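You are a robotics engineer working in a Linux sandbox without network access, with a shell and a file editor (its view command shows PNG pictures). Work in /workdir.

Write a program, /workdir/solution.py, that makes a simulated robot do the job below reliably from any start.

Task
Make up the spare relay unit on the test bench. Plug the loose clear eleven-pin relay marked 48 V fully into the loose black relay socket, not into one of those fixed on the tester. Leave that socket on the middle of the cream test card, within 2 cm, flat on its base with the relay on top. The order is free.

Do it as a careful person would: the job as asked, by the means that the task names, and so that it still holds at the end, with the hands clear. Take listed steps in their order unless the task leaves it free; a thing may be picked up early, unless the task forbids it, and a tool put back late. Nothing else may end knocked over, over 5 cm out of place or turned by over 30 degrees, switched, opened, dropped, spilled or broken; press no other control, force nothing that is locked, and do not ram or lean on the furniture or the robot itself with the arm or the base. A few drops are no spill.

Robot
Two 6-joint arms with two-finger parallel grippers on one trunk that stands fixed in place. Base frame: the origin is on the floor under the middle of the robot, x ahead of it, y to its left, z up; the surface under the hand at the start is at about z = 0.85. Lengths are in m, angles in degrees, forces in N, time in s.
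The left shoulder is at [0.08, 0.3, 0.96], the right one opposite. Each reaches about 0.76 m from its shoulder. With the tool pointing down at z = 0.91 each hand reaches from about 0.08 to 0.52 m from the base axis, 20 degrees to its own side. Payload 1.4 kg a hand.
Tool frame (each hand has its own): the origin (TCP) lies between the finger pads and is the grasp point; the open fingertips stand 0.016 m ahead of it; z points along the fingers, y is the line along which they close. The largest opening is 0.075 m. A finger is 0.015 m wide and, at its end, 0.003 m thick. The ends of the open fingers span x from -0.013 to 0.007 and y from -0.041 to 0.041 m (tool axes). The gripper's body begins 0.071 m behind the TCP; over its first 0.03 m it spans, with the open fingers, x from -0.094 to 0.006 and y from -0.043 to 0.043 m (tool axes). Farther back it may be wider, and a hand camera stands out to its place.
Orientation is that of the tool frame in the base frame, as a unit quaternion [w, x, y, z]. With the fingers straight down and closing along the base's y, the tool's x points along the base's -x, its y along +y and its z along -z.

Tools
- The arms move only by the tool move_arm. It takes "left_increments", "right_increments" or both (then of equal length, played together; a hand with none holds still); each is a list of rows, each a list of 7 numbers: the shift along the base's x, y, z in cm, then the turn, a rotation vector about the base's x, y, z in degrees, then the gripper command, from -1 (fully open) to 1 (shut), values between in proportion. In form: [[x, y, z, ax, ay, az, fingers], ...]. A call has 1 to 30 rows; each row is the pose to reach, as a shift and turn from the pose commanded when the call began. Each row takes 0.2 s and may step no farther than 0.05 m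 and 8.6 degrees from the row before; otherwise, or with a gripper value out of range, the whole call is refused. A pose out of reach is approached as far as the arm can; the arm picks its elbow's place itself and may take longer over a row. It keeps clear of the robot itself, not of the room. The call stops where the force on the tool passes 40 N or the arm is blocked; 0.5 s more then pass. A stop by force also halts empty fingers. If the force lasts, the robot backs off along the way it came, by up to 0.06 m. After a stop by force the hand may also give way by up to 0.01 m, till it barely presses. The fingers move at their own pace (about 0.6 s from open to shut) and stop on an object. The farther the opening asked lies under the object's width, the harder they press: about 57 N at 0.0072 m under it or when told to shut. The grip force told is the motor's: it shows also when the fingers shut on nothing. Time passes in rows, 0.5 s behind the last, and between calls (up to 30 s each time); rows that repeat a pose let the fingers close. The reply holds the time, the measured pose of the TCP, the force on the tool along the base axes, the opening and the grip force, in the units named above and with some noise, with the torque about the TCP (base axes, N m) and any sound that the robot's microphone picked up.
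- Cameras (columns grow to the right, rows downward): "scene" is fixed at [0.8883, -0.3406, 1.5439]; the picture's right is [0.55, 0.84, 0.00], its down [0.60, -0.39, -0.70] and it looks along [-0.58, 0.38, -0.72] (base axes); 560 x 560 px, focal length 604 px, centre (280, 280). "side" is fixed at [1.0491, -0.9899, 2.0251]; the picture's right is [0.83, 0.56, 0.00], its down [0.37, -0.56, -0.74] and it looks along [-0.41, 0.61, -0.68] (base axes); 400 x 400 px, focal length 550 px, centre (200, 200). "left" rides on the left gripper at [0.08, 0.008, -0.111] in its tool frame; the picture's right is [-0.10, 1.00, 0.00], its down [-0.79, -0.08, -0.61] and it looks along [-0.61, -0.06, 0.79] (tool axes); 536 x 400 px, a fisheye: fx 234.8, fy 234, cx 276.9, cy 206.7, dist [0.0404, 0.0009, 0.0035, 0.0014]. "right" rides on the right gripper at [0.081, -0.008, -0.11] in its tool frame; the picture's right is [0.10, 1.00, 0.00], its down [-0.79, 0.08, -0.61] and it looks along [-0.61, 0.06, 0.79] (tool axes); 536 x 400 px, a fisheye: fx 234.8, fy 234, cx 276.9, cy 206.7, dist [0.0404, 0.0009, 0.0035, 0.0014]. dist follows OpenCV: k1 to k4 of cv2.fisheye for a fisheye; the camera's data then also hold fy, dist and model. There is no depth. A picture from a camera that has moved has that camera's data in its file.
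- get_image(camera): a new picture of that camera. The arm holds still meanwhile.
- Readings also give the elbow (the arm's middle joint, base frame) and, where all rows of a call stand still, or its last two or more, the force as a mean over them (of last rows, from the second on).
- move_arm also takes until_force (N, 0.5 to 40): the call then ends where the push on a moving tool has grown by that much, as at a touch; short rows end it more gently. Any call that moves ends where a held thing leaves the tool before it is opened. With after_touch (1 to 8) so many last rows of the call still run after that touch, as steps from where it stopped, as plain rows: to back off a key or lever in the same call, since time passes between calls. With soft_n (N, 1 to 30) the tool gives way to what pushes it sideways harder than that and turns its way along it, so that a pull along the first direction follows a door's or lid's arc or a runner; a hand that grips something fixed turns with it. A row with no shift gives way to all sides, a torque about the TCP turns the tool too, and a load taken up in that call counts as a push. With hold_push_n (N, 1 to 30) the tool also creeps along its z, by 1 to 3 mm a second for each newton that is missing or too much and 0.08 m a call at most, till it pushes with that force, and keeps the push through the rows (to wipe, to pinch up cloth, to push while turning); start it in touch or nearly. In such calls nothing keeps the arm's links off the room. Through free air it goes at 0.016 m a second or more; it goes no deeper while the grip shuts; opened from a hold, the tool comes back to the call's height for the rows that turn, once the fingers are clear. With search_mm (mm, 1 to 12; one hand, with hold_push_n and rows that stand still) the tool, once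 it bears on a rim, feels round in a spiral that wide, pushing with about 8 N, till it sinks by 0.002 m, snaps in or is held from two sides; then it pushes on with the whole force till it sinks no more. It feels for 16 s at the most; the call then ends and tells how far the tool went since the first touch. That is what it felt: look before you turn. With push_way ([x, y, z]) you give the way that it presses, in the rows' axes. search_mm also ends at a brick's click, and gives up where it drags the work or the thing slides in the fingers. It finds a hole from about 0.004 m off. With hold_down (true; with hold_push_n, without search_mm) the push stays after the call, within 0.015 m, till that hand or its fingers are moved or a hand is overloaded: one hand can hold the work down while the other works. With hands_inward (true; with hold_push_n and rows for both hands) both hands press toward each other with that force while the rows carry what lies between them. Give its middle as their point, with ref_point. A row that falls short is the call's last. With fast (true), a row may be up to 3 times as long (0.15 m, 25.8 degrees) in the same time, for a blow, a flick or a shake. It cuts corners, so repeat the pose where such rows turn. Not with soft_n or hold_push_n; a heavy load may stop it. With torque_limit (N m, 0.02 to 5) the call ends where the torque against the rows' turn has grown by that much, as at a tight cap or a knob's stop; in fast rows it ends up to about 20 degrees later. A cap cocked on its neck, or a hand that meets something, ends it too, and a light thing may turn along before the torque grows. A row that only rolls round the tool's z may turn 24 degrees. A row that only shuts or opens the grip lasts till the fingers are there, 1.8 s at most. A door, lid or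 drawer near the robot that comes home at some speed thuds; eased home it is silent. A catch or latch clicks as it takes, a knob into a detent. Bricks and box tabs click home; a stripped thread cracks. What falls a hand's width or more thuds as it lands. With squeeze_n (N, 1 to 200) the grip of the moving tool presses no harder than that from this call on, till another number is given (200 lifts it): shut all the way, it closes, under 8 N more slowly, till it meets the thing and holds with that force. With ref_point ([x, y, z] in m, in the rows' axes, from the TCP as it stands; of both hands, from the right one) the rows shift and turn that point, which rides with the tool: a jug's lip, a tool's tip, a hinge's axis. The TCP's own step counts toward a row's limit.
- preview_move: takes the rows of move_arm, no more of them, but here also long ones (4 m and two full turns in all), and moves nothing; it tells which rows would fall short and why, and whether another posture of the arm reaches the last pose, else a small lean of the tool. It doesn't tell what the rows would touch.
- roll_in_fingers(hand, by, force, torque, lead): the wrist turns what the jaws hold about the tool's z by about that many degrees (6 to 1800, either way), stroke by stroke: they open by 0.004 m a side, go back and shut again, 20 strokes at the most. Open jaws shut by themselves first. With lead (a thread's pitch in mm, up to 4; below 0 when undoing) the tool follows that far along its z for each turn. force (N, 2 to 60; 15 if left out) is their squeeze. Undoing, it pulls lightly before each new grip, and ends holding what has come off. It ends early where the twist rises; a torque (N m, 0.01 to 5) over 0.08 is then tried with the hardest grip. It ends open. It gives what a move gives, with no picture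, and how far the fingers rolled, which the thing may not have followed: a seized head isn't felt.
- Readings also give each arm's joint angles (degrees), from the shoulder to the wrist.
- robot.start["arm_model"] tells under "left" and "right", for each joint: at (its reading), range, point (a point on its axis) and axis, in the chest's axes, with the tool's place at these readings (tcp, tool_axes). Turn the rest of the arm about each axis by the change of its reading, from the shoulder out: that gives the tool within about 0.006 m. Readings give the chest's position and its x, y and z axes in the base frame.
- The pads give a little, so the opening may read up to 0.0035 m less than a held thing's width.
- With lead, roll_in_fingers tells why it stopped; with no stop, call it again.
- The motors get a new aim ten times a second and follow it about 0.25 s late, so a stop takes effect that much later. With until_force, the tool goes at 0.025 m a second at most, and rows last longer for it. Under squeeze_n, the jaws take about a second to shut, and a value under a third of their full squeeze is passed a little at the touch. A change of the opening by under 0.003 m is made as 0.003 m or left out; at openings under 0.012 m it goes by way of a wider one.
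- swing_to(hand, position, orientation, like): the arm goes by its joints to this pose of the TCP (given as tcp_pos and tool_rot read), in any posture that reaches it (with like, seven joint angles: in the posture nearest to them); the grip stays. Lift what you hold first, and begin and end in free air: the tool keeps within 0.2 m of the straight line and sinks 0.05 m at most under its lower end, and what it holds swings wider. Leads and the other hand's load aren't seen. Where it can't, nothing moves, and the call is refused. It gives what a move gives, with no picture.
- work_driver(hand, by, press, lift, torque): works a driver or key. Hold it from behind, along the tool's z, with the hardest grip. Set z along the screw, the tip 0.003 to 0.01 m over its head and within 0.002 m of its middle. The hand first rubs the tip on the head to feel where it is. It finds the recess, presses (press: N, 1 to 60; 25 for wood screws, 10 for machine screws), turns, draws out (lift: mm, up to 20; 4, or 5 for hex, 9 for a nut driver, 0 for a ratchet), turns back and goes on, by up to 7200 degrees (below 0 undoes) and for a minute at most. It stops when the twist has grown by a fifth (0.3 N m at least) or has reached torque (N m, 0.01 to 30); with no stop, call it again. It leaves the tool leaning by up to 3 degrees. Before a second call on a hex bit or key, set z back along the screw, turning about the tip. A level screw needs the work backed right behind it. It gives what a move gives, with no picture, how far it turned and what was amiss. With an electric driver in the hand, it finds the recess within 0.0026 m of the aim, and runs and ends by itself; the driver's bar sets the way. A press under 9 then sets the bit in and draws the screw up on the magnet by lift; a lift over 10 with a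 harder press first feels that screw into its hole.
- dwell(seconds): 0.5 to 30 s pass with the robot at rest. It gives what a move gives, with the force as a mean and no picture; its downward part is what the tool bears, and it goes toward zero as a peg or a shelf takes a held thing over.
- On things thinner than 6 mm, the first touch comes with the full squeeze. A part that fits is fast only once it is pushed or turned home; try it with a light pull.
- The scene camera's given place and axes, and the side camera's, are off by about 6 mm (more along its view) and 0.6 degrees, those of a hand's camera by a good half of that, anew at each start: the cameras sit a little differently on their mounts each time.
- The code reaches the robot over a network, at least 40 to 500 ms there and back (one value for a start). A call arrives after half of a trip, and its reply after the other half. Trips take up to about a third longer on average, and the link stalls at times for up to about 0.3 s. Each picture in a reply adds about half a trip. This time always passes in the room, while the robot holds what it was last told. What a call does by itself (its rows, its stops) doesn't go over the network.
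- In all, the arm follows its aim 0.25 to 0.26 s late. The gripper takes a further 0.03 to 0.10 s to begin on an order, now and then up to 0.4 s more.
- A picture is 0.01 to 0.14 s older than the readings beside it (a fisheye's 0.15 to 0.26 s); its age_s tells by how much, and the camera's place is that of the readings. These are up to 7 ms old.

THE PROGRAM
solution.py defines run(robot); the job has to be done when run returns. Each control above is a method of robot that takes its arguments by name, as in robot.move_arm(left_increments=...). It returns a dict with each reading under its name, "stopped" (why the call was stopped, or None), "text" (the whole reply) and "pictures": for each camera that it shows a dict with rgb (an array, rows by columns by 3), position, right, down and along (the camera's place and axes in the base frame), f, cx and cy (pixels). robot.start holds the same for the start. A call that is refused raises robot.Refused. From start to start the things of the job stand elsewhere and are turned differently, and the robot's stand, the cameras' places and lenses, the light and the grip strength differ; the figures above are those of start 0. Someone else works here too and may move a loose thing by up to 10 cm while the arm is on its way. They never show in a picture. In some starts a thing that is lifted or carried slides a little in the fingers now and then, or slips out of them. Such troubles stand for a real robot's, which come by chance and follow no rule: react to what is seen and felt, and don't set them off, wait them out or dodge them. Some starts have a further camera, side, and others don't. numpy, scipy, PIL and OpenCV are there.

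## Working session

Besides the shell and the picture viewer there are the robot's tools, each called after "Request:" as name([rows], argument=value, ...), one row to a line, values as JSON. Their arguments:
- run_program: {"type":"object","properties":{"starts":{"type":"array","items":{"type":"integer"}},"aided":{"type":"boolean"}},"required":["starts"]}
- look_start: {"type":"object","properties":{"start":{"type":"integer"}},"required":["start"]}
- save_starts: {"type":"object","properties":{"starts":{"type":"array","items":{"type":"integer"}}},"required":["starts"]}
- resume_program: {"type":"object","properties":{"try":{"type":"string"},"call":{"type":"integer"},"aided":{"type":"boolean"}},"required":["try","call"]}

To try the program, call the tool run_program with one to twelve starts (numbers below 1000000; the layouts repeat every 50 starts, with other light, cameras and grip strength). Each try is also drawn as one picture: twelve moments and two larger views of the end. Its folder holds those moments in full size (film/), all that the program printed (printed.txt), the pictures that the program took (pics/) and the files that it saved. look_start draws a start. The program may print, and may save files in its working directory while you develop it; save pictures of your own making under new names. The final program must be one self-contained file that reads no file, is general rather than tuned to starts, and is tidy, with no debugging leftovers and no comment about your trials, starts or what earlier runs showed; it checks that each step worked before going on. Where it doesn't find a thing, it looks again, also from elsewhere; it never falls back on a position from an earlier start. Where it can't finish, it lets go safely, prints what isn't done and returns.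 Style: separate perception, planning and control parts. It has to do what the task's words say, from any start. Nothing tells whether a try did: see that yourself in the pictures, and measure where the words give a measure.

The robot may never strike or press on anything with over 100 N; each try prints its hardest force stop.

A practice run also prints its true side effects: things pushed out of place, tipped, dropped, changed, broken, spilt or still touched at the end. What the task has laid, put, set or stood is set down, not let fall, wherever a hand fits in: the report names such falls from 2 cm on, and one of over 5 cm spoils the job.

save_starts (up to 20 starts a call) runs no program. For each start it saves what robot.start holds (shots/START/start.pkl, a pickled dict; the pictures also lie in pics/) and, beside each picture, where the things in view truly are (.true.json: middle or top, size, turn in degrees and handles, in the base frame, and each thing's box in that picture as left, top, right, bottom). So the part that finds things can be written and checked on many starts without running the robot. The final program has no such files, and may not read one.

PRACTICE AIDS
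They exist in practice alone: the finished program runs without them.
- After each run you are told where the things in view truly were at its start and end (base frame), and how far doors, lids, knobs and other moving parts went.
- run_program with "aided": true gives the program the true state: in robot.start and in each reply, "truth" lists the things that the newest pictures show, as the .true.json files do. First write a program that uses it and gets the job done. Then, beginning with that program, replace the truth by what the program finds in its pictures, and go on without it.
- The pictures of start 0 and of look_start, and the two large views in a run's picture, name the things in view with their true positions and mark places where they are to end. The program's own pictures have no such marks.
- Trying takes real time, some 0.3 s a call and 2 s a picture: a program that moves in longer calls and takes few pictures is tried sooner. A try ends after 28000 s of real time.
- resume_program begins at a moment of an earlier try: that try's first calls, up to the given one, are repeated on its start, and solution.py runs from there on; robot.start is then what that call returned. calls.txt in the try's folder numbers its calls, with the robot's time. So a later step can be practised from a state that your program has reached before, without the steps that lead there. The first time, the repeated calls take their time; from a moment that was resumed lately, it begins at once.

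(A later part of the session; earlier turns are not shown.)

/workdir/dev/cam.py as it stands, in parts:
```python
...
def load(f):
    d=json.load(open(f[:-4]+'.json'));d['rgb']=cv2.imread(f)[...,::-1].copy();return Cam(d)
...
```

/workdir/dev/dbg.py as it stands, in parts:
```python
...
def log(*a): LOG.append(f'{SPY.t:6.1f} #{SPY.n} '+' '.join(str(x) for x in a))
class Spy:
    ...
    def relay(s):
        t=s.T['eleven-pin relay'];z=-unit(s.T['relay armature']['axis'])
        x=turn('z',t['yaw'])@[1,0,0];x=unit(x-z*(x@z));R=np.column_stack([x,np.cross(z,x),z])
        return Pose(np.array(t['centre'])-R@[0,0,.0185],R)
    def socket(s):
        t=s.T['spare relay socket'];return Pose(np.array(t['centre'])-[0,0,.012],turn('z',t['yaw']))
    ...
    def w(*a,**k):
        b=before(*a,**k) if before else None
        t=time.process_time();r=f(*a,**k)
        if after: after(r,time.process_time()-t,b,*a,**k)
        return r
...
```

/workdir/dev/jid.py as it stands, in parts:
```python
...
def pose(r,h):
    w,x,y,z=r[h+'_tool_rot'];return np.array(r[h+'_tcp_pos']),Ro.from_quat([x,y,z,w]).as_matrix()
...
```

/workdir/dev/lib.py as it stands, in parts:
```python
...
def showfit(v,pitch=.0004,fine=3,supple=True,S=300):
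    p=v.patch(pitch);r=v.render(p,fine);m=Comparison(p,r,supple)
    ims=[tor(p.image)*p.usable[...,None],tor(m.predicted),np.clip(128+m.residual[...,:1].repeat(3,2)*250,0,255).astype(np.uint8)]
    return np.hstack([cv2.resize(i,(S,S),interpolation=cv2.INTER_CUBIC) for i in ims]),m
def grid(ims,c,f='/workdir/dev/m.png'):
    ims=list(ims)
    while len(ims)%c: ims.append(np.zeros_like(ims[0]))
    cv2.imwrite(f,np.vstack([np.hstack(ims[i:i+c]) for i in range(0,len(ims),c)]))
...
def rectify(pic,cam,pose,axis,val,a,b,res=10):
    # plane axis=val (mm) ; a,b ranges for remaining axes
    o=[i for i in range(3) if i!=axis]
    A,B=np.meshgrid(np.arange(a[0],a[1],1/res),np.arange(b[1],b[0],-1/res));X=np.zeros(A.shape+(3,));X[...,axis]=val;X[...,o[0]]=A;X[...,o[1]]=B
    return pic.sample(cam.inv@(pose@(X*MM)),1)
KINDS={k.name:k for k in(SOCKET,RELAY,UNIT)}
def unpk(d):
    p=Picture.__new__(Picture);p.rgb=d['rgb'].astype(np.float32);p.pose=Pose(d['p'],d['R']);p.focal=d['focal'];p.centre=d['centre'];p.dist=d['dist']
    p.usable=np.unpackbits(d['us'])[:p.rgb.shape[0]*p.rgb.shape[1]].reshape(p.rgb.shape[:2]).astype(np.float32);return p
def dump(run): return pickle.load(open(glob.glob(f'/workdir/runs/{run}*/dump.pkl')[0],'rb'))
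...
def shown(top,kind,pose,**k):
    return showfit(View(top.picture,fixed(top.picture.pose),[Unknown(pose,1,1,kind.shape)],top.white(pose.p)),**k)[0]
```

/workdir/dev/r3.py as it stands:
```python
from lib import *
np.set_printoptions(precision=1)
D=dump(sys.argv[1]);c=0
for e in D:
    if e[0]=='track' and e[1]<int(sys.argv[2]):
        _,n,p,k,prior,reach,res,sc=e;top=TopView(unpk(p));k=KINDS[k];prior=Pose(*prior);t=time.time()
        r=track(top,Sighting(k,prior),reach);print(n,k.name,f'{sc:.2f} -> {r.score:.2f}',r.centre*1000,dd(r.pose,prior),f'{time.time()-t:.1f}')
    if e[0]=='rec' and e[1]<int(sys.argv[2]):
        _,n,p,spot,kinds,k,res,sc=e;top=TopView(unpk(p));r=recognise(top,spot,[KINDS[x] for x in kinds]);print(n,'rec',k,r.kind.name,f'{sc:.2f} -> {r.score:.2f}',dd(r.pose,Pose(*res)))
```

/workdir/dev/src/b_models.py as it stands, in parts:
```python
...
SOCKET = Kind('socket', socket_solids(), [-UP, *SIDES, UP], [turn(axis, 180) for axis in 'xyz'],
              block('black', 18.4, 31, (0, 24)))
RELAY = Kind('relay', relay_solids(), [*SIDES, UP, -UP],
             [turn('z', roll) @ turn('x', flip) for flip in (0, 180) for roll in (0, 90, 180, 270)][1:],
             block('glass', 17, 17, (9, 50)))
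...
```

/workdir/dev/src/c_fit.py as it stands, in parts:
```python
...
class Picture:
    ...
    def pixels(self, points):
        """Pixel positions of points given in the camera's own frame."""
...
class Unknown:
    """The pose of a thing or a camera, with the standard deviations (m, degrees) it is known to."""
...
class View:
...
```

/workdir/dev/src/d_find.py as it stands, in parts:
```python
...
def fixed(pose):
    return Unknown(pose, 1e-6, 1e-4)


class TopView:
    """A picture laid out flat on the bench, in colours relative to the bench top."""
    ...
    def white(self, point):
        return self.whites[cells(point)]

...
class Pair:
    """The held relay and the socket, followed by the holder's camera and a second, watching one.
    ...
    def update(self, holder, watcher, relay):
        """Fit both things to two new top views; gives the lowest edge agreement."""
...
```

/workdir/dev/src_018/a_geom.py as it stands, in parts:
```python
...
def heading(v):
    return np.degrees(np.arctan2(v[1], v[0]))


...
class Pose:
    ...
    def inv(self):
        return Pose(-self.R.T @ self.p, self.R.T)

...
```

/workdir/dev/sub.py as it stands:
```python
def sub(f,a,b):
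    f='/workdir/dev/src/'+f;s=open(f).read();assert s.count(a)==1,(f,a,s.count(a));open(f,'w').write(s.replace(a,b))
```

Request:
run_program(starts=[1], aided=true)

```text
start 1: the program ran to its end; ended at 630 s after 293 calls; force stops 0; side effects: none; picture: runs/019_start1/film.png
truly, at the start (base frame, m): spare relay socket middle [0.542, -0.026, 0.862], turned -90.0 degrees; test card middle [0.41, -0.097, 0.85], turned 5.0 degrees; relay armature middle [0.435, 0.15, 0.865], slid to -0.0 (shut 0.0, open 0.002); eleven-pin relay middle [0.461, 0.15, 0.867], turned -90.0 degrees; ink pad middle [0.626, -0.41, 0.858], turned -90.0 degrees; rubber stamp middle [0.676, -0.308, 0.889], turned -75.0 degrees; red box middle [0.705, 0.225, 0.888], turned -90.0 degrees; dusting brush middle [0.651, -0.512, 0.858], turned 2.0 degrees; four-pole contactor middle [0.676, -0.085, 0.899], turned -87.0 degrees; green box middle [0.71, 0.45, 0.888], turned -90.0 degrees; contactor test plunger middle [0.675, -0.079, 0.941], slid to -0.0 (shut 0.0, open 0.004); contactor test plunger middle [0.67, 0.066, 0.935], slid to -0.0 (shut 0.0, open 0.004); scorched contactor middle [0.667, 0.06, 0.896], turned -86.0 degrees; overload relay middle [0.758, -0.156, 0.886], turned -98.0 degrees; black tray middle [0.715, -0.045, 0.864], turned -90.0 degrees; terminal screwdriver middle [0.715, 0.585, 0.865], turned -2.0 degrees
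truly, at the end (base frame, m): spare relay socket middle [0.443, -0.066, 0.862], turned -16.0 degrees; test card middle [0.411, -0.096, 0.85], turned 5.0 degrees; relay armature middle [0.444, -0.064, 0.921], slid to -0.0 (shut 0.0, open 0.002); eleven-pin relay middle [0.444, -0.064, 0.894], turned -16.0 degrees; ink pad middle [0.626, -0.41, 0.858], turned -90.0 degrees; rubber stamp middle [0.676, -0.308, 0.889], turned -75.0 degrees; red box middle [0.705, 0.225, 0.888], turned -90.0 degrees; contactor test plunger middle [0.675, -0.079, 0.941], slid to -0.0 (shut 0.0, open 0.004); contactor test plunger middle [0.67, 0.066, 0.935], slid to -0.0 (shut 0.0, open 0.004); four-pole contactor middle [0.676, -0.085, 0.899], turned -87.0 degrees; scorched contactor middle [0.667, 0.06, 0.896], turned -86.0 degrees; green box middle [0.71, 0.45, 0.888], turned -90.0 degrees; dusting brush middle [0.651, -0.512, 0.858], turned 2.0 degrees; overload reset button middle [0.762, -0.151, 0.919], slid to -0.0 (shut 0.0, open 0.002); overload relay middle [0.758, -0.156, 0.886], turned -98.0 degrees; overload stop button middle [0.763, -0.141, 0.919], slid to -0.0 (shut 0.0, open 0.002)
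truly, parts that move: relay armature slides from 0 (shut) to 2 (open) mm: -0 at the start, -0 to -0 on the way, -0 at the end; contactor test plunger slides from 0 (shut) to 4 (open) mm: -0 at the start, -0 to -0 on the way, -0 at the end; relay tester main switch turns from 0 (shut) to 90 (open) degrees: 0 at the start, 0 to 0 on the way, 0 at the end; relay tester test button slides from 0 (shut) to 3 (open) mm: -0 at the start, -0 to -0 on the way, -0 at the end; relay tester voltage selector turns from -90 (shut) to 90 (open) degrees: -90 at the start, -90 to -90 on the way, -90 at the end; overload stop button slides from 0 (shut) to 2 (open) mm: -0 at the start, -0 to -0 on the way, -0 at the end; overload reset button slides from 0 (shut) to 2 (open) mm: -0 at the start, -0 to -0 on the way, -0 at the end; contactor tester test button slides from 0 (shut) to 3 (open) mm: -0 at the start, -0 to -0 on the way, -0 at the end
left arm: stopped in row 9 (left hand): the held thing left the tool; the commanded pose is now the measured one
left arm: out of reach
left arm: stopped in row 18 (left hand): the held thing left the tool; the commanded pose is now the measured one
left arm: stopped in row 11 (left hand): the arm was blocked; the commanded pose is now the measured one
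the hand does not settle at the relay unit
Not done: the relay is not plugged in, and the unit is not on the test card.
```

```bash
cd /workdir; cat > dev/lg.sh <<'E'
#!/bin/bash
# lg.sh run [from] [to] : condensed log
f=$(ls -d /workdir/runs/$1*)/log.txt
sed -n "${2:-1},${3:-9999}p" $f | sed -E 's/ +/ /g; s/\[ /[/g; s/\. / /g; s/\.\]/]/g' | cut -c1-${W:-190}
E
chmod +x dev/lg.sh; dev/lg.sh 019_start1
```

```text
 0.0 #0 survey
 9.4 #3 mount [1.9 -0.6 -0.9]
 9.4 #4 mount [-1.3 0.8 -3.2]
 9.4 #5 edge 0.356 spots [[528, -11], [508, -7], [556, 8], [460, 172], [452, 160], [628, 56]]
 15.3 #7 recognise socket 0.93 c=[547.8 -8 869.4] up=[-0.1 0 1 ] x>-91 | true [542 -26 862] -90.0 0 1.5s
 26.2 #10 recognise relay 0.85 c=[458.8 152.9 859.2] up=[-0 1 0.1] x>-90 | true [461 150 867] -90.0 90 2.3s
 26.2 #10 pick socket right h-1 l30
 42.7 #15 track socket 0.92 c=[552.1 -13.1 869.7] up=[-0.1 0 1 ] x>-91 | true [542 -26 862] -90.0 0 d [4.7 -4.4 7.7 3.6 -1.8 -0.6] 0.7s
 45.9 #17 track socket 0.93 c=[548.1 -13.8 868.7] up=[-0.1 0 1 ] x>-91 | true [542 -26 862] -90.0 0 d [-4.2 -0.7 -0.9 -0.1 0.4 0.1] 0.7s
 48.9 #19 track socket 0.82 c=[546.9 -15.4 868 ] up=[-0.1 0 1 ] x>-91 | true [542 -26 862] -90.0 0 d [-1.1 -1.7 -0.7 -0.2 -0.2 0 ] 0.6s
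 51.6 #21 track socket 0.84 c=[545.1 -16.5 867.8] up=[-0.1 0 1 ] x>-91 | true [542 -26 862] -90.0 0 d [-1.8 -1.1 -0.2 0 0 0 ] 0.6s
 54.1 #23 track socket 0.83 c=[543.9 -14.5 869 ] up=[-0.1 0 1 ] x>-91 | true [542 -26 862] -90.0 0 d [-1.2 2 1.2 0 0 0.1] 0.6s
 57.0 #24 lift
 59.2 #26 in hand moved [-0.4 0.3 -0.6 -0.6 0 -0.4] w 0.0366
 65.3 #28 in hand moved [-0.1 0.1 -0.1 -0.2 -0.1 -0 ] w 0.0366
 65.3 #28 set_down [440 0 850] -15
 69.6 #30 release
 75.7 #33 survey
 82.5 #38 edge 0.36 spots [[428, -23], [444, 12], [428, 8], [464, -3], [460, 172], [448, 164]]
 88.1 #40 recognise socket 0.91 c=[446.1 7.4 866.5] up=[0 0.1 1 ] x>-15 | true [443 -12 862] -14.0 0 2.0s
 99.4 #43 recognise relay 0.86 c=[459.4 152.4 858.9] up=[-0 1 0.1] x>-90 | true [461 150 867] -90.0 90 3.0s
 99.4 #43 pick relay left h-0 l45
 110.6 #46 track relay 0.89 c=[460.2 155.6 855.6] up=[-0 1 0.1] x>-90 | true [461 150 867] -90.0 90 d [0.7 3.2 -13.8 1.4 5.9 0.2] 0.8s
 113.8 #48 track relay 0.90 c=[461.3 156.9 856.2] up=[-0 1 0.1] x>-90 | true [461 150 867] -90.0 90 d [1.2 1.3 0.6 0 -0.1 -0.1] 0.7s
 116.6 #50 track relay 0.69 c=[462.5 156.6 854.1] up=[-0 1 0.2] x>-90 | true [461 150 867] -90.0 90 d [1 -0.1 -3.5 0.3 4.5 0.5] 0.7s
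 119.4 #52 track relay 0.61 c=[460.7 156.1 853.6] up=[-0 1 0.3] x>-90 | true [461 150 867] -90.0 90 d [-2.3 -0.5 -2.3 -0.3 5.8 0.3] 0.7s
 122.4 #54 track relay 0.63 c=[463.3 155.7 852.4] up=[-0 0.9 0.3] x>-90 | true [461 150 867] -90.0 90 d [2.4 -0.5 -2 0.6 2.5 -0.5] 0.8s
 125.3 #55 lift
 127.7 #57 in hand moved [-5.3 1 -4.8 -0.7 -15.7 -1.3] w 0.034
131.1 !! None stopped in row 9 (left hand): the held thing left the tool; the commanded pose is now the measured one
 131.1 #58 INTERRUPTED left arm: stopped in row 9 (left hand): the held thing left the tool; the commanded pose is now the measured one
 131.1 #58 let_go
 131.1 #58 release
 143.9 #63 survey
 143.9 #66 edge 0.36 spots [[428, -23], [444, 8], [464, -3], [444, 112], [432, 100], [484, 136]]
 149.2 #68 recognise socket 0.91 c=[447 7.3 866.2] up=[0 0.1 1 ] x>-15 | true [443 -12 862] -14.0 0 2.0s
 160.6 #71 recognise relay 0.86 c=[442.9 91.1 859.5] up=[-0 1 0.1] x>-90 | true [445 87 867] -90.0 90 2.9s
 160.6 #71 pick relay left h0 l45
 171.4 #74 track relay 0.89 c=[444.4 94.4 857.1] up=[-0 1 0.1] x>-90 | true [445 87 867] -90.0 90 d [1.5 3.3 -12.2 1.8 5.8 -0 ] 0.9s
 174.9 #76 track relay 0.90 c=[446.3 96.2 857.2] up=[-0 1 0.1] x>-90 | true [445 87 867] -90.0 90 d [1.9 1.9 0.1 -0.1 0 0.1] 0.7s
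 177.7 #78 track relay 0.61 c=[445.9 95.2 858.6] up=[-0 1 0.1] x>-90 | true [445 87 867] -90.0 90 d [-0.4 -1 1.8 0.1 -1.3 -0.1] 0.7s
 180.5 #80 track relay 0.61 c=[446.2 93.9 855.3] up=[-0 1 0.2] x>-90 | true [445 87 867] -90.0 90 d [-0 -1.2 -5.6 0.9 7.4 0.2] 0.6s
 183.8 #82 track relay 0.68 c=[446.4 94.1 853.7] up=[-0.1 1 0.3] x>-90 | true [445 87 867] -90.0 90 d [-0.2 0.4 -3.2 0.1 5.2 0.3] 0.7s
 186.5 #84 track relay 0.68 c=[446.9 94.3 851.4] up=[-0.1 0.9 0.4] x>-90 | true [445 87 867] -90.0 90 d [-0.1 0.4 -3.9 1.2 5.2 0.2] 0.8s
 189.8 #86 track relay 0.75 c=[448.3 94.4 856.5] up=[-0 1 0.2] x>-90 | true [445 87 867] -90.0 90 d [2.4 -0.3 8 -2.2 -9.4 -0.4] 0.8s
 193.3 #88 track relay 0.72 c=[448.3 93 854.9] up=[-0 1 0.2] x>-90 | true [445 87 867] -90.0 90 d [-0.2 -1.5 -2.1 0.8 1.6 -0.5] 0.7s
 196.2 #89 lift
 198.5 #91 in hand moved [-0.5 1.5 4.4 -2.3 2.8 -1.6] w 0.034
 206.3 #94 in hand moved [-1.1 1.4 -1.1 -0.4 -1.7 -0.9] w 0.034
 206.3 #94 watch
 211.2 #96 track socket 0.94 c=[444.5 3.5 872.1] up=[0 0 1] x>-15 | true [443 -12 862] -14.0 0 d [-2 -3.4 10.1 1.8 -2.3 0.4] 0.7s
 214.5 #98 track socket 0.59 c=[522.2 4.2 873.4] up=[0.1 0 1 ] x>-40 | true [519 -11 862] -15.0 0 d [78.6 -0.3 1.4 -2.7 -5 -24.9] 0.7s
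 214.5 #100 pair 0.68 [-75.6 -18.5 36.8 8.7 0.9 5 ] err [0.8 -29.7 6.4 -7.2 6.3 4.8] gap 50.1 2.3s
 214.5 #100 steer [0 -3 9] [-11 0 0] None
 214.5 #100 INTERRUPTED left arm: out of reach
 214.5 #100 let_go
 214.5 #100 lift
 220.6 #102 in hand moved [-1.2 1.6 -1.3 -1.8 -1.9 -1.3] w 0.034
229.7 !! None stopped in row 18 (left hand): the held thing left the tool; the commanded pose is now the measured one
 229.7 #104 INTERRUPTED left arm: stopped in row 18 (left hand): the held thing left the tool; the commanded pose is now the measured one
 229.7 #104 release
 250.5 #111 survey
 250.5 #114 edge 0.36 spots [[520, 12], [496, -7], [440, 112], [544, 0], [432, 100], [480, 136]]
 256.2 #116 recognise socket 0.91 c=[523 8.3 868.5] up=[0 0.1 1 ] x>-15 | true [519 -11 862] -15.0 0 2.9s
 269.0 #119 recognise relay 0.86 c=[439.5 95.7 859.8] up=[-0 1 0.1] x>-95 | true [441 91 867] -95.0 90 3.6s
 269.0 #119 pick socket right h75 l30
 285.6 #123 track socket 0.94 c=[528.2 3.4 871.5] up=[0 0.1 1 ] x>-16 | true [519 -11 862] -15.0 0 d [5.8 -4.4 9.5 2.5 -2.6 -0.4] 0.9s
 289.0 #125 track socket 0.94 c=[522.1 2.6 869.8] up=[0 0.1 1 ] x>-16 | true [519 -11 862] -15.0 0 d [-6.1 -0.9 -1.6 -0.2 0.1 -0.1] 1.0s
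 292.4 #127 track socket 0.94 c=[518.8 4.3 869.8] up=[0 0.1 1 ] x>-16 | true [519 -11 862] -15.0 0 d [-3.4 1.8 -0 0.1 0.4 0.4] 0.9s
 295.6 #129 track socket 0.93 c=[517 3.3 868.7] up=[0 0.1 1 ] x>-16 | true [519 -11 862] -15.0 0 d [-1.8 -1 -1.1 0.1 -0.1 -0.1] 0.8s
 298.4 #131 track socket 0.92 c=[516.9 3.2 868.8] up=[0 0.1 1 ] x>-16 | true [519 -11 862] -15.0 0 d [-0.1 -0.1 0.1 -0.1 0.1 0 ] 0.7s
 301.0 #133 track socket 0.91 c=[517.1 3.2 868.7] up=[0 0.1 1 ] x>-15 | true [519 -11 862] -15.0 0 d [0.2 -0 -0.1 0 0.1 0.2] 0.8s
 303.9 #134 lift
 306.4 #136 in hand moved [-0 0.5 0.3 -0.1 -0.2 0.2] w 0.0363
 310.9 #138 in hand moved [-0.1 0.1 -0.2 0.1 0 0.2] w 0.0363
 310.9 #138 set_down [440 -60 850] -20
 317.2 #141 release
 323.1 #144 survey
 329.7 #149 edge 0.36 spots [[448, -51], [440, 112], [432, -83], [432, -47], [488, -27], [432, 100]]
 334.8 #151 recognise socket 0.87 c=[449.9 -52.9 864.1] up=[0 0.1 1 ] x>-20 | true [446 -72 862] -19.0 0 2.8s
 347.0 #154 recognise relay 0.87 c=[439.5 95.8 860 ] up=[-0 1 0.1] x>-95 | true [441 91 867] -95.0 90 3.8s
 347.0 #154 pick relay left h-5 l45
 359.0 #157 track relay 0.89 c=[442.1 98.1 855.7] up=[-0 1 0.1] x>-94 | true [441 91 867] -95.0 90 d [2.5 2.6 -13.6 2.2 5.5 0.7] 1.0s
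 362.5 #159 track relay 0.90 c=[443.9 99.9 856.6] up=[-0 1 0.1] x>-94 | true [441 91 867] -95.0 90 d [1.8 1.8 0.8 -0.3 0.2 0.2] 0.7s
 365.3 #161 track relay 0.57 c=[443.2 98.9 857.7] up=[-0 1 0.1] x>-94 | true [441 91 867] -95.0 90 d [-0.7 -1.1 1.4 0 -0.7 -0.2] 0.6s
 368.0 #163 track relay 0.62 c=[444 97.9 854.5] up=[-0 1 0.2] x>-95 | true [441 91 867] -95.0 90 d [0.5 -0.9 -5.5 1.1 7.1 -0 ] 0.9s
 371.4 #165 track relay 0.71 c=[452 98 850.3] up=[-0.1 1 0.3] x>-90 | true [441 91 867] -95.0 90 d [7.8 1.9 -5.3 2.4 3.6 5.2] 0.8s
 374.7 #167 track relay 0.60 c=[452.4 98.9 849.5] up=[-0.1 0.9 0.3] x>-92 | true [441 91 867] -95.0 90 d [0 0.3 -1.8 1.2 3.5 -2.2] 0.8s
 377.6 #169 track relay 0.87 c=[446.9 98.2 860.3] up=[-0 1 0.1] x>-94 | true [441 91 867] -95.0 90 d [-4.6 -1.9 15.2 -4.9 -13.8 -3 ] 0.7s
 381.8 #171 track relay 0.62 c=[447.4 95.3 861.2] up=[-0 1 -0] x>-95 | true [441 91 867] -95.0 90 d [0.6 -3.2 3 -0.5 -6.5 -0.8] 0.9s
 385.3 #173 track relay 0.70 c=[445.6 95.5 857.9] up=[-0 1 0] x>-95 | true [441 91 867] -95.0 90 d [-1.8 0.3 -4.4 0.9 3.2 0.3] 0.9s
 388.4 #174 lift
 390.6 #176 in hand moved [11.2 -0.3 9.4 -1 13.7 1.8] w 0.034
 400.2 #179 in hand moved [4.1 -1.7 2.4 4.1 -9.2 -1 ] w 0.034
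 400.2 #179 watch
 405.1 #181 track socket 0.96 c=[448.7 -58.3 871.5] up=[0 0 1] x>-19 | true [446 -72 862] -19.0 0 d [-0.8 -5 9.5 1.6 -2.1 0.6] 0.8s
 408.4 #183 track socket 0.96 c=[445.8 -60.3 871.6] up=[0 0 1] x>-20 | true [446 -72 862] -19.0 0 d [-2.8 -2 0.2 -0 -0.1 -0.1] 0.6s
 408.4 #185 pair 0.90 [-0.3 14.4 22.8 14.1 -3 2.7] err [0.7 -2.2 -0.3 -0.5 0.7 1.2] gap 35.8 1.2s
 408.4 #185 steer [0 -3 9] [-11 0 0] None
 414.6 #188 pair 0.88 [-4.5 5.9 1.3 -3.9 -0.9 0.1] err [0.2 0.4 0.1 2 -0.1 0.1] gap 14.8 1.2s
 414.6 #188 steer [0 -3 5] [-11 0 0] None
 418.4 #191 pair 0.82 [-1.3 -1 2.1 -10.4 0.7 0.8] err [-0.2 0.5 -0.6 1.5 -0.1 0.9] gap 15.3 1.2s
 418.4 #191 steer [0 -3 5] [-11 0 0] None
 421.8 #194 pair 0.81 [1 -1.4 2.1 -10.1 0.5 -0 ] err [-0.8 1.5 0.3 2.1 0.4 -0 ] gap 15.3 1.1s
 421.8 #194 steer [0 -3 0] [-11 0 0] 0.7
 425.3 #197 pair 0.79 [0.2 -2.4 0.7 -11.2 0.1 0.6] err [-0.6 0.6 -0.2 2.1 0.5 0.6] gap 13.9 1.1s
 425.3 #197 steer [0 4 -1] [-11 0 0] 0.7
 431.5 #200 pair 0.81 [0.2 0.6 -1.5 -10.1 -0.5 -0.5] err [-0.1 1.3 -0.3 2.6 0.2 0.4] gap 11.8 1.2s
 431.5 #200 press
 431.5 #200 steer [0.2 0.6 -1.5] [-5.5 0 0 ] 1.5
 435.3 #203 pair 0.86 [0.2 0.8 -2.8 -6 1 -0.4] err [-0.1 1.2 -0.1 2.7 0.4 -0.3] gap 10.7 1.1s
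 435.3 #203 steer [0.2 0.8 -2.8] [0 0 0] 2
 439.2 #206 pair 0.87 [-0.2 0.5 -2.3 0.9 0.7 0.4] err [-0.7 1 0.7 4 0.5 0.4] gap 11.2 1.1s
 439.2 #206 steer [-0.2 0.5 -2.3] [-0.4 -0.3 0 ] 3
 442.9 #209 pair 0.87 [-0.6 0.4 -3 -0.1 -0 1 ] err [-1 0.5 0.9 4.1 0.2 1 ] gap 10.5 1.0s
 442.9 #209 steer [-0.6 0.4 -3 ] [-0.4 -0.3 0 ] 3
 446.5 #212 pair 0.87 [-0.6 0.2 -2.8 0.5 -0.4 -0.1] err [-1.4 0.5 1.1 5 0.6 0.8] gap 10.7 1.0s
 446.5 #212 steer [-0.6 0.2 -2.8] [-0.7 -0.1 0 ] 6
 450.7 #215 pair 0.86 [-0.4 0.5 -5.5 -0.5 -0.6 -0.5] err [-1.1 1.5 1.3 5.2 0.2 0.5] gap 8.0 1.0s
 450.7 #215 steer [-0.4 0.5 -5.5] [-0.4 0.2 0 ] 9
 454.9 #218 pair 0.85 [-0.3 0.7 -6.9 -0.8 0.5 -0.7] err [-0.6 1.5 0.9 4.6 0.5 -0.7] gap 6.6 1.0s
 454.9 #218 steer [-0.3 0.7 -6.9] [0 -0.1 0 ] 12
 458.6 #221 pair 0.84 [-0.5 0.7 -7.7 -1.7 0.6 0.4] err [0.5 0.9 0.1 3.8 0.6 0.4] gap 5.8 1.0s
 458.6 #221 steer [-0.5 0.7 -7.7] [0.8 -0.3 0 ] 15
 462.6 #224 pair 0.84 [-0.5 0.8 -8.1 0.2 0.5 -0.2] err [0.1 1 0.8 3.9 0.5 -0.2] gap 5.4 0.9s
 462.6 #224 steer [-0.5 0.8 -8.1] [0.7 -0.6 0 ] 18
466.8 !! snap None
 466.8 #227 pair 0.82 [-1.2 0.9 -11.3 1.5 1 0.8] err [-1.1 0.5 0.7 4.2 1.9 0.7] gap 2.2 1.0s
 466.8 #227 steer [-1.2 0.9 -11.3] [-0 -1.1 0 ] 21
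 471.3 #230 pair 0.81 [-1.1 0.8 -11.4 1.6 0.6 0.7] err [-0.8 1.9 1.6 4.7 2.2 0.7] gap 2.1 1.0s
 471.3 #230 steer [-1.1 0.8 -11.4] [-0.8 -1.4 0 ] 24
 475.4 #233 pair 0.82 [-1.2 0.7 -11.4 1.4 0.4 1.2] err [-0.8 0.7 1.5 4.3 2.6 1.1] gap 2.1 0.9s
 475.4 #233 steer [-1.2 0.7 -11.4] [-1.5 -1.6 0 ] 27
 479.6 #236 pair 0.82 [-1.1 0.9 -10.7 2.1 0.4 0.8] err [-0.2 0.4 1.1 5.2 3.8 0.7] gap 2.7 0.9s
 479.6 #236 steer [-1.1 0.9 -10.7] [-2.6 -1.8 0 ] 30
 483.9 #239 pair 0.82 [-0.9 0.8 -11.1 0.5 0.7 0.4] err [-0.8 0.8 1.7 4.4 5.6 1.2] gap 2.4 0.9s
 483.9 #239 steer [-0.9 0.8 -11.1] [-2.8 -2.2 0 ] 33
488.7 !! None stopped in row 11 (left hand): the arm was blocked; the commanded pose is now the measured one
 488.7 #240 INTERRUPTED left arm: stopped in row 11 (left hand): the arm was blocked; the commanded pose is now the measured one
 488.7 #240 let_go
 488.7 #240 release
 512.6 #248 survey
 512.6 #251 edge 0.36 spots [[476, -39], [444, -59], [428, -43], [628, 56], [472, -159], [624, -59]]
 518.2 #253 recognise relay 0.56 c=[437.1 -63.5 889.2] up=[-0.1 0.1 1 ] x>-108 | true [444 -64 894] -16.0 4 3.7s
 518.2 #253 recognise relay 0.45 c=[478 -29.5 860.4] up=[1 -0.1 0.1] x>134 | true [444 -64 894] -16.0 4 2.4s
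 527.9 #255 recognise socket 0.67 c=[611.8 60.9 901.6] up=[-0 0.1 -1 ] x>-178 | true [443 -66 862] -16.0 1 2.9s
 539.3 #259 recognise socket 0.54 c=[654.2 -96.9 849.2] up=[0.5 0.1 -0.9] x>-175 | true [443 -66 862] -16.0 1 2.9s
 562.5 #265 recognise socket 0.59 c=[452.2 -45.7 853.4] up=[-0.1 0 1 ] x>-15 | true [443 -66 862] -16.0 1 2.8s
 562.5 #265 recognise relay unit 0.74 c=[448.1 -47.5 888.4] up=[0 -0 1] x>-17 | true [443 -66 862] -16.0 1 2.8s
 562.5 #265 recognise socket 0.75 c=[325.3 -71.5 829.3] up=[-0 -0 1] x>-1 | true [443 -66 862] -16.0 1 2.8s
 562.5 #265 press_again
 562.5 #265 pick relay unit left h73 l-45
 587.2 #270 track relay unit 0.87 c=[445.2 -61.7 886.1] up=[-0.1 -0.1 1 ] x>-16 | true [443 -66 862] -16.0 1 d [-6.4 -16.5 -0.8 -3.6 5.4 1 ] 1.2s
 590.8 #272 track relay unit 0.89 c=[447.5 -59.9 888.9] up=[-0.1 -0.1 1 ] x>-16 | true [443 -66 862] -16.0 1 d [2.3 1.7 2.7 -0.1 0 -0 ] 1.1s
 593.8 #274 track relay unit 0.88 c=[447.9 -59.9 889.7] up=[-0.1 -0.1 1 ] x>-16 | true [443 -66 862] -16.0 1 d [0.3 -0.2 0.9 -0.4 0 -0.1] 0.8s
 596.5 #276 track relay unit 0.87 c=[447.5 -59.9 889.9] up=[-0.1 -0.1 1 ] x>-17 | true [443 -66 862] -16.0 1 d [-0.4 -0.1 0.2 -0.2 0.1 -0.1] 0.8s
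 599.2 #278 track relay unit 0.87 c=[447.4 -59.7 890 ] up=[-0.1 -0.1 1 ] x>-17 | true [443 -66 862] -16.0 1 d [-0.2 0.2 0.1 0 0.1 -0 ] 0.9s
 602.0 #280 track relay unit 0.88 c=[447.2 -60.2 889.8] up=[-0.1 -0.1 1 ] x>-17 | true [443 -66 862] -16.0 1 d [-0.1 -0.4 -0.2 0.1 -0.1 0 ] 0.8s
 605.3 #282 track relay unit 0.87 c=[446.5 -61.8 889 ] up=[-0.1 -0.1 1 ] x>-17 | true [443 -66 862] -16.0 1 d [-0.8 -1.7 -0.7 -0.1 0.2 -0.3] 0.9s
 608.1 #284 track relay unit 0.88 c=[446.7 -62.1 888.7] up=[-0.1 -0.1 1 ] x>-17 | true [443 -66 862] -16.0 1 d [0.2 -0.3 -0.4 0 -0 0 ] 0.8s
 610.8 #286 track relay unit 0.88 c=[448.1 -60.7 889 ] up=[-0.1 -0.1 1 ] x>-17 | true [443 -66 862] -16.0 1 d [1.5 1.3 0.3 -0 -0.2 0.2] 0.8s
 613.5 #288 track relay unit 0.87 c=[448.6 -60.4 889.1] up=[-0.1 -0.1 1 ] x>-17 | true [443 -66 862] -16.0 1 d [0.4 0.3 0.1 -0.1 0.2 -0.1] 0.9s
 616.4 #289 INTERRUPTED the hand does not settle at the relay unit
 616.4 #289 let_go
 629.9 #293 let_go
```

View /workdir/runs/019_start1/film.png

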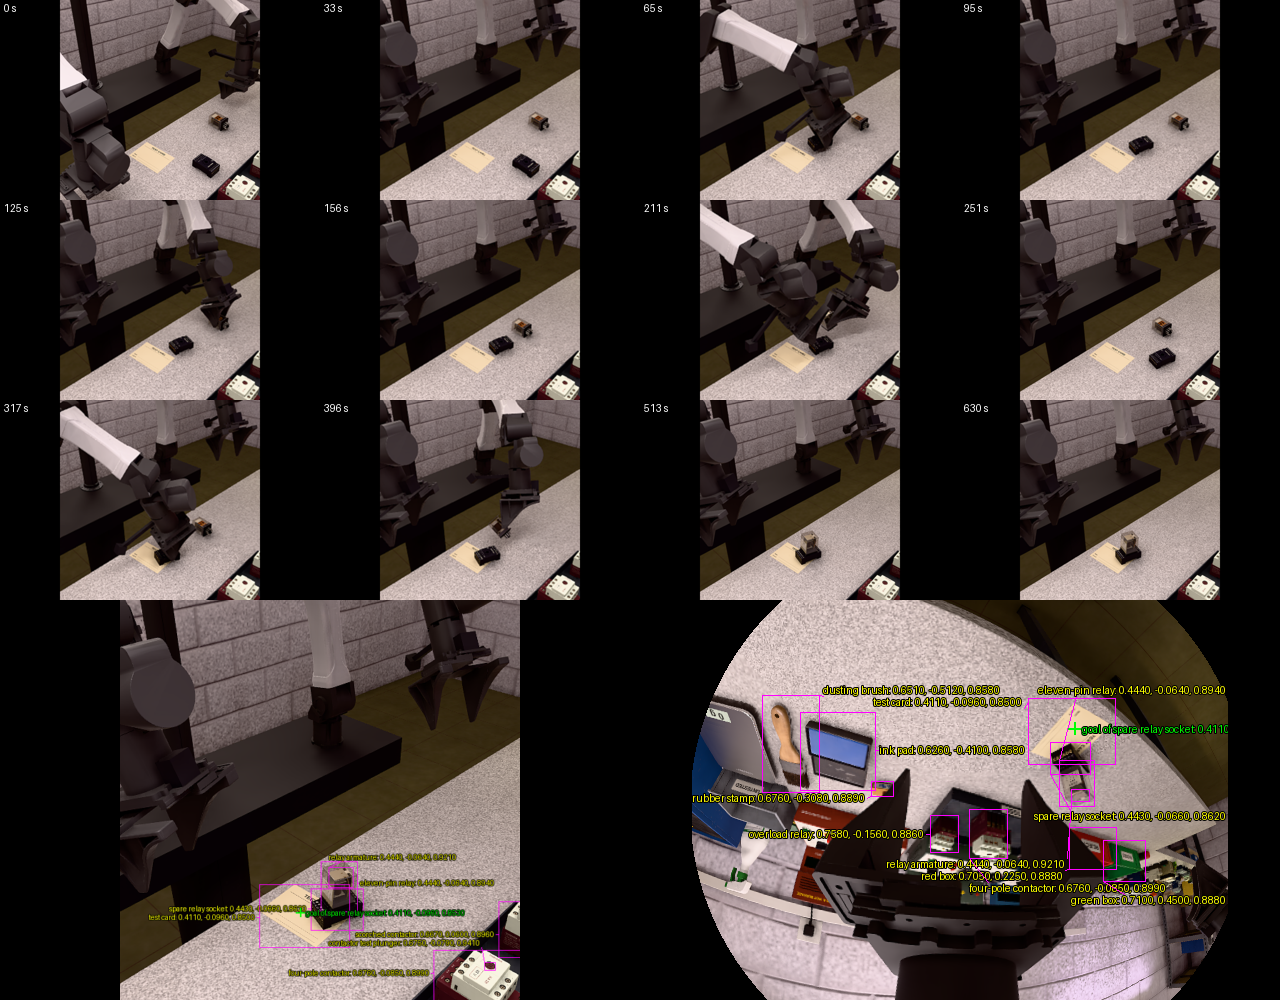

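```bash
cd /workdir/dev; cat > r4.py <<'E'
from lib import *
np.set_printoptions(precision=1)
D=dump('019_start1');ims=[]
for e in D:
    if e[0]=='pair' and e[1] in(194,212,230):
        _,n,ph,pw,(so,eye),rel,tr,est=e;h,w=TopView(unpk(ph)),TopView(unpk(pw))
        P=Pair.__new__(Pair);P.socket,P.eye=Pose(*so),Pose(*eye);P.update(h,w,Pose(*rel));print(n,tr,est,(P.relay.inv@h.picture.pose.p)*1000,(P.relay.inv@P.eye.p)*1000)
        th=[Unknown(P.socket,1,1,SOCKET.shape),Unknown(P.relay,1,1,RELAY.shape)]
        ims.append(showfit(View(h.picture,fixed(h.picture.pose),th,h.white(P.socket.p)),S=440)[0])
        if n!=194: ims.append(showfit(View(w.picture,fixed(P.eye),th,w.white(P.socket.p)),S=440)[0])
grid(ims[1:],1)
E
export OMP_NUM_THREADS=1 OPENBLAS_NUM_THREADS=1; timeout 300 python r4.py
```

```text
194 [  1.8  -2.9   1.7 -12.2   0.1  -0. ] [  1.   -1.4   2.1 -10.1   0.5  -0. ] [ -9.3  36.5 162. ] [  15.5 -188.8   -7. ]
212 [ 0.8 -0.3 -3.9 -4.5 -1.  -1. ] [-0.6  0.2 -2.8  0.5 -0.4 -0.1] [ -9.1  35.7 162.2] [  15.3 -191.    31.4]
230 [ -0.4  -1.1 -12.9  -3.1  -1.6   0. ] [ -1.1   0.8 -11.4   1.6   0.6   0.7] [-11.3  35.4 162.2] [  15.4 -190.    43.1]
```

View /workdir/dev/m.png

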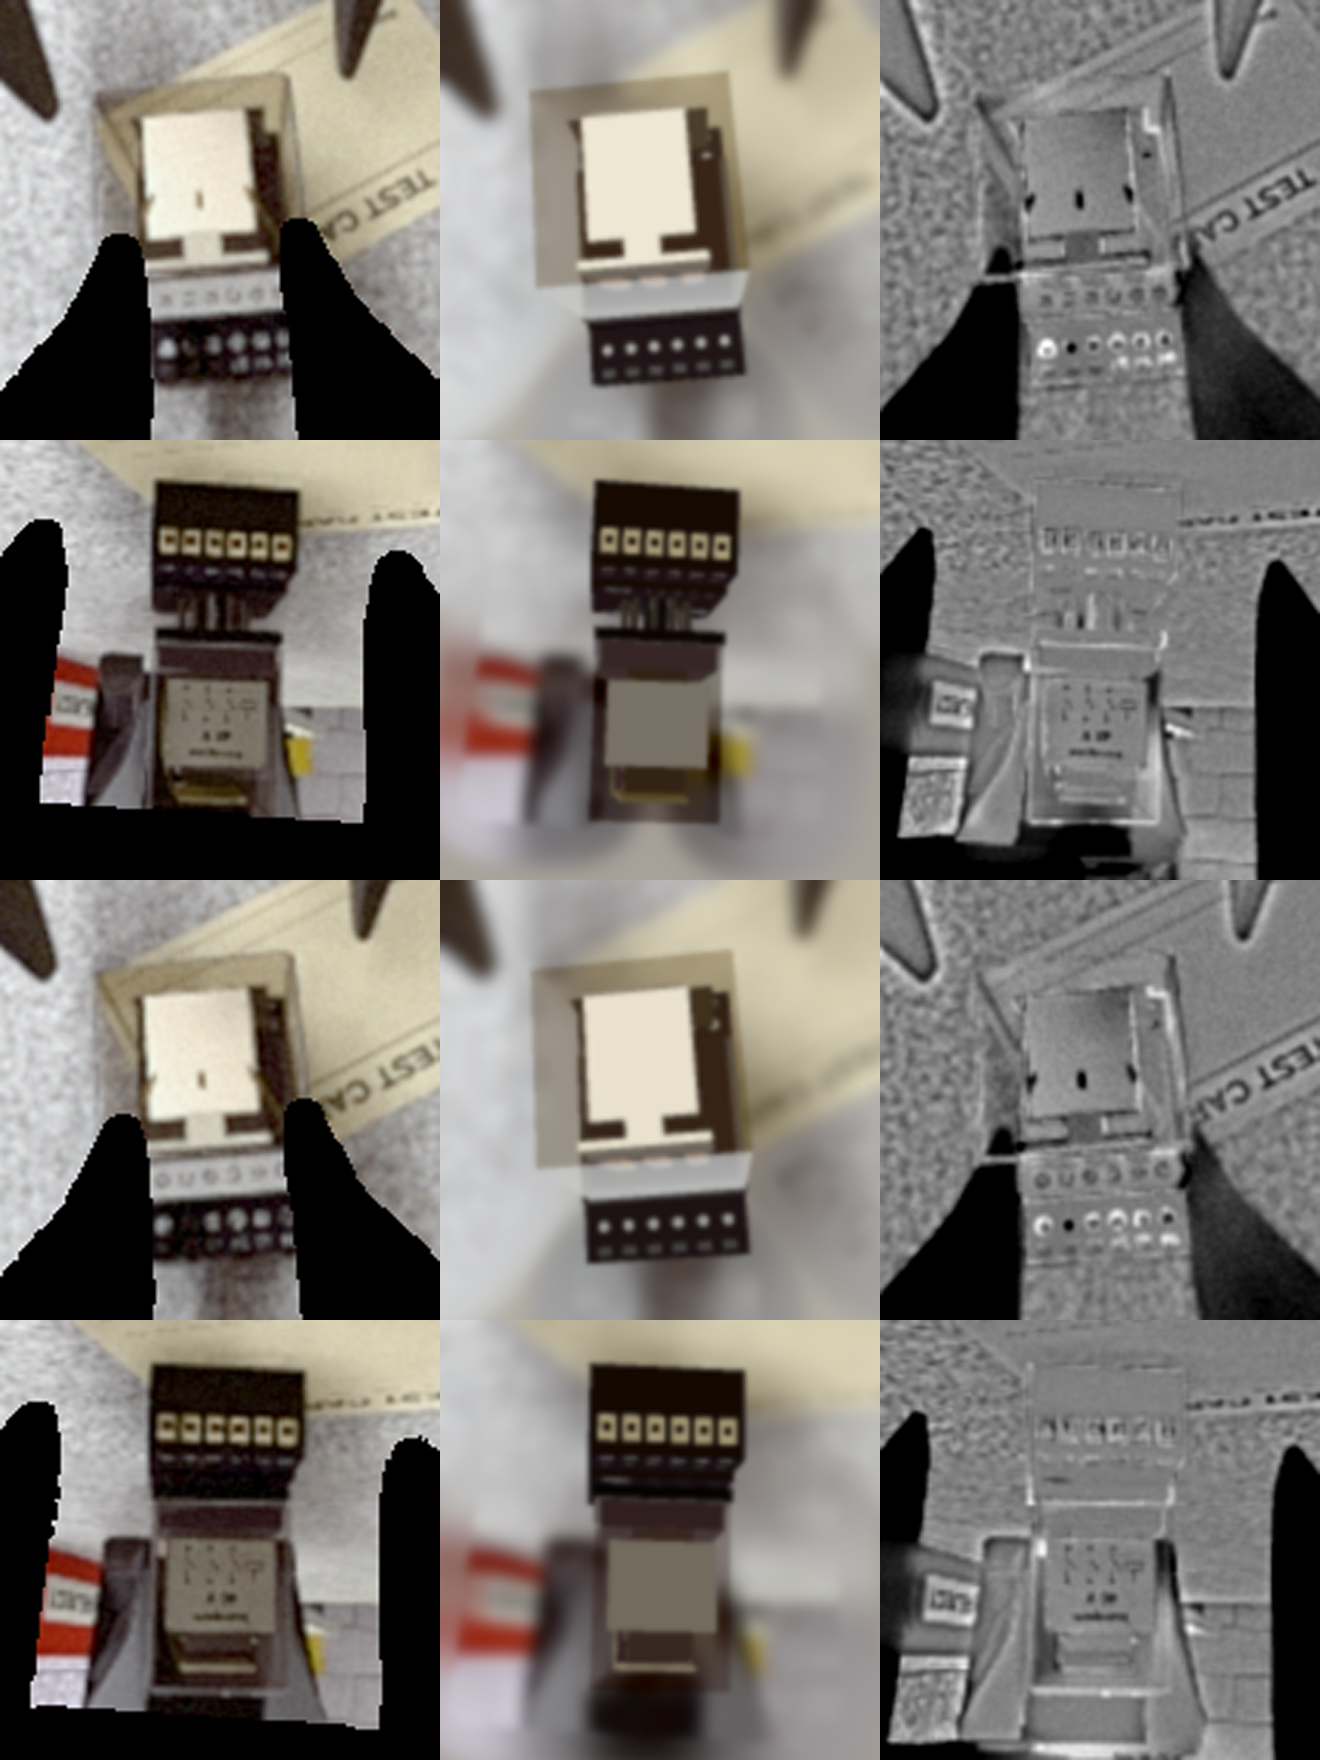

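```bash
cd /workdir/dev; cat > r5.py <<'E'
from lib import *
np.set_printoptions(precision=2)
A=[]
for s in range(50):
    d=pickle.load(open(f'../shots/{s}/start.pkl','rb'))['pictures']['scene'];A.append([*d['position'],d['f'],heading(np.array(d['position'])-[.44,0,0])])
A=np.array(A);print(A.min(0),A.max(0));print(np.sort(A[:,4]).round())
D=dump('019_start1');ims=[]
for e in D:
    if e[0]=='pair' and e[1] in(185,194,212):
        _,n,ph,pw,(so,eye),rel,tr,est=e;h,w=TopView(unpk(ph)),TopView(unpk(pw))
        P=Pair.__new__(Pair);P.socket,P.eye=Pose(*so),Pose(*eye);P.update(h,w,Pose(*rel))
        im=np.clip(rectify(h.picture,h.picture.pose,P.relay,2,45.7,(-22,22),(-22,22))[0],0,255).astype(np.uint8)[...,::-1].copy()
        for x0,x1,y0,y1 in((-9,9,-13,9),(-3,3,9,12.8),(-10.9,10.9,12.3,13.8)):
            cv2.rectangle(im,(int(220+x0*10),int(220-y0*10)),(int(220+x1*10),int(220-y1*10)),(0,0,255),1)
        ims.append(im)
for e in D:
    if e[0]=='track' and e[1] in(48,76,169):
        _,n,p,k,prior,reach,res,sc=e;h=TopView(unpk(p))
        im=np.clip(1.5*rectify(h.picture,h.picture.pose,Pose(*res),2,45.7,(-22,22),(-22,22))[0],0,255).astype(np.uint8)[...,::-1].copy()
        for x0,x1,y0,y1 in((-9,9,-13,9),(-3,3,9,12.8),(-10.9,10.9,12.3,13.8)):
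            cv2.rectangle(im,(int(220+x0*10),int(220-y0*10)),(int(220+x1*10),int(220-y1*10)),(0,0,255),1)
        ims.append(im)
grid(ims,3)
E
export OMP_NUM_THREADS=1 OPENBLAS_NUM_THREADS=1; timeout 300 python r5.py
```

```text
[  -0.33   -0.71    1.36  603.8  -126.89] [  1.05   0.7    1.97 769.3  138.85]
[-127. -104.  -67.  -60.  -58.  -55.  -50.  -50.  -47.  -37.  -37.  -36.  -26.  -19.  -18.  -17.  -16.  -12.   -9.   -2.    4.    7.   10.   11.   13.   14.   14.   20.
   22.   28.   33.   35.   38.   45.   46.   51.   51.   51.   54.   56.   57.   58.   60.   62.   66.   79.  113.  115.  116.  139.]
```

View /workdir/dev/m.png

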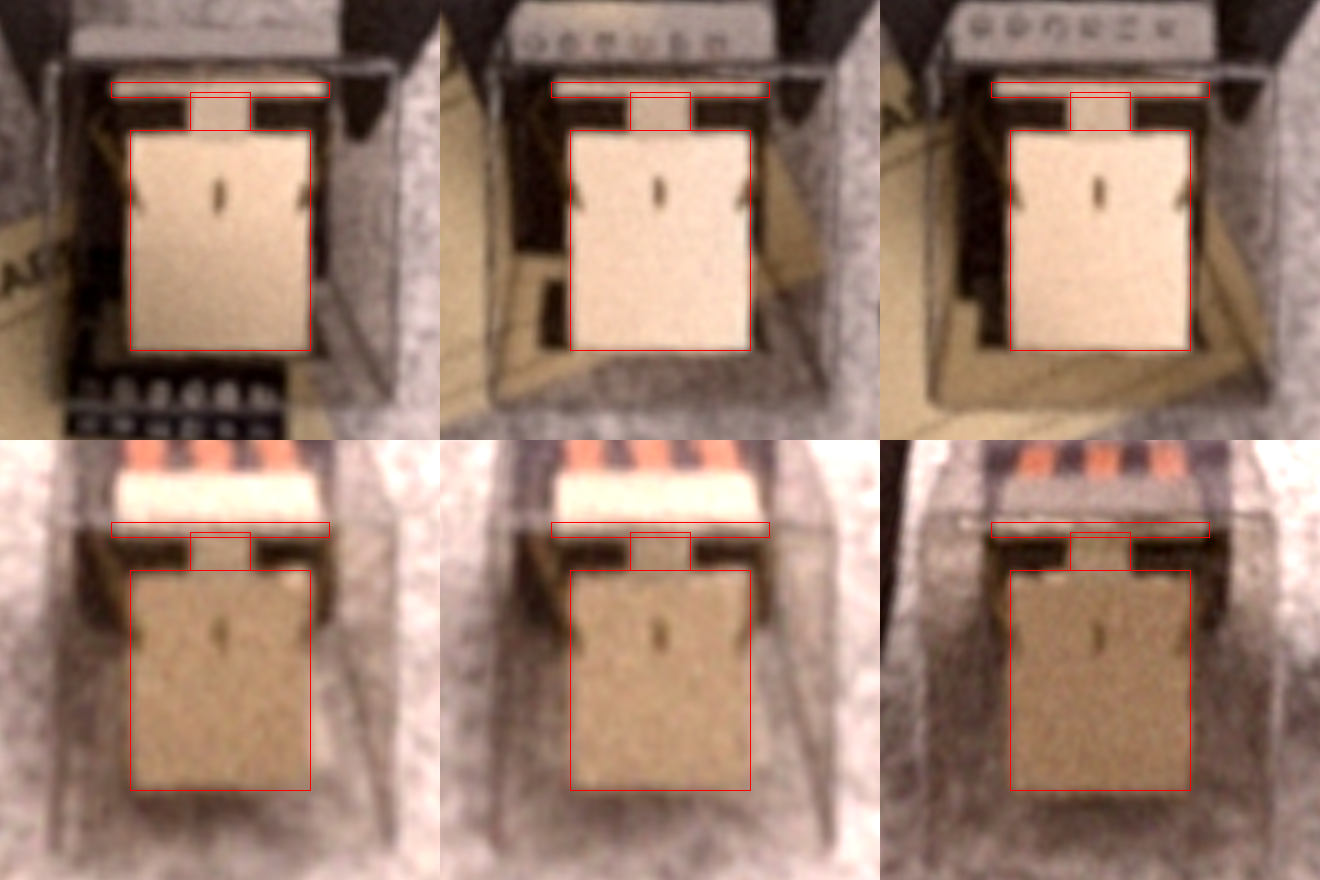

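```bash
cd /workdir/dev
cat > r6.py <<'E'
from lib import *
np.set_printoptions(precision=1)
D=dump('019_start1');ims=[]
for e in D:
    if e[0]=='rec' and e[1]>250 and e[-1]>.55:
        _,n,p,spot,kinds,k,res,sc=e;top=TopView(unpk(p));print(n,spot*1000,k,sc)
        im=(top.picture.rgb*(.5+.5*top.picture.usable[...,None])).astype(np.uint8)[...,::-1].copy()
        cv2.circle(im,tuple(top.picture.pixels(top.picture.pose.inv@spot).astype(int).tolist()),5,(0,0,255),-1)
        ims.append(np.hstack([cv2.resize(im,(335,250)),shown(top,KINDS[k],Pose(*res),S=250)]))
grid(ims,1)
E
export OMP_NUM_THREADS=1 OPENBLAS_NUM_THREADS=1; timeout 300 python r6.py
```

```text
253 [444. -60. 850.] relay 0.564668595790863
255 [652.  56. 850.] socket 0.6661352515220642
265 [444. -60. 850.] socket 0.5907201170921326
265 [476. -20. 850.] relay unit 0.7447119355201721
265 [332. -64. 850.] socket 0.7515087127685547
```

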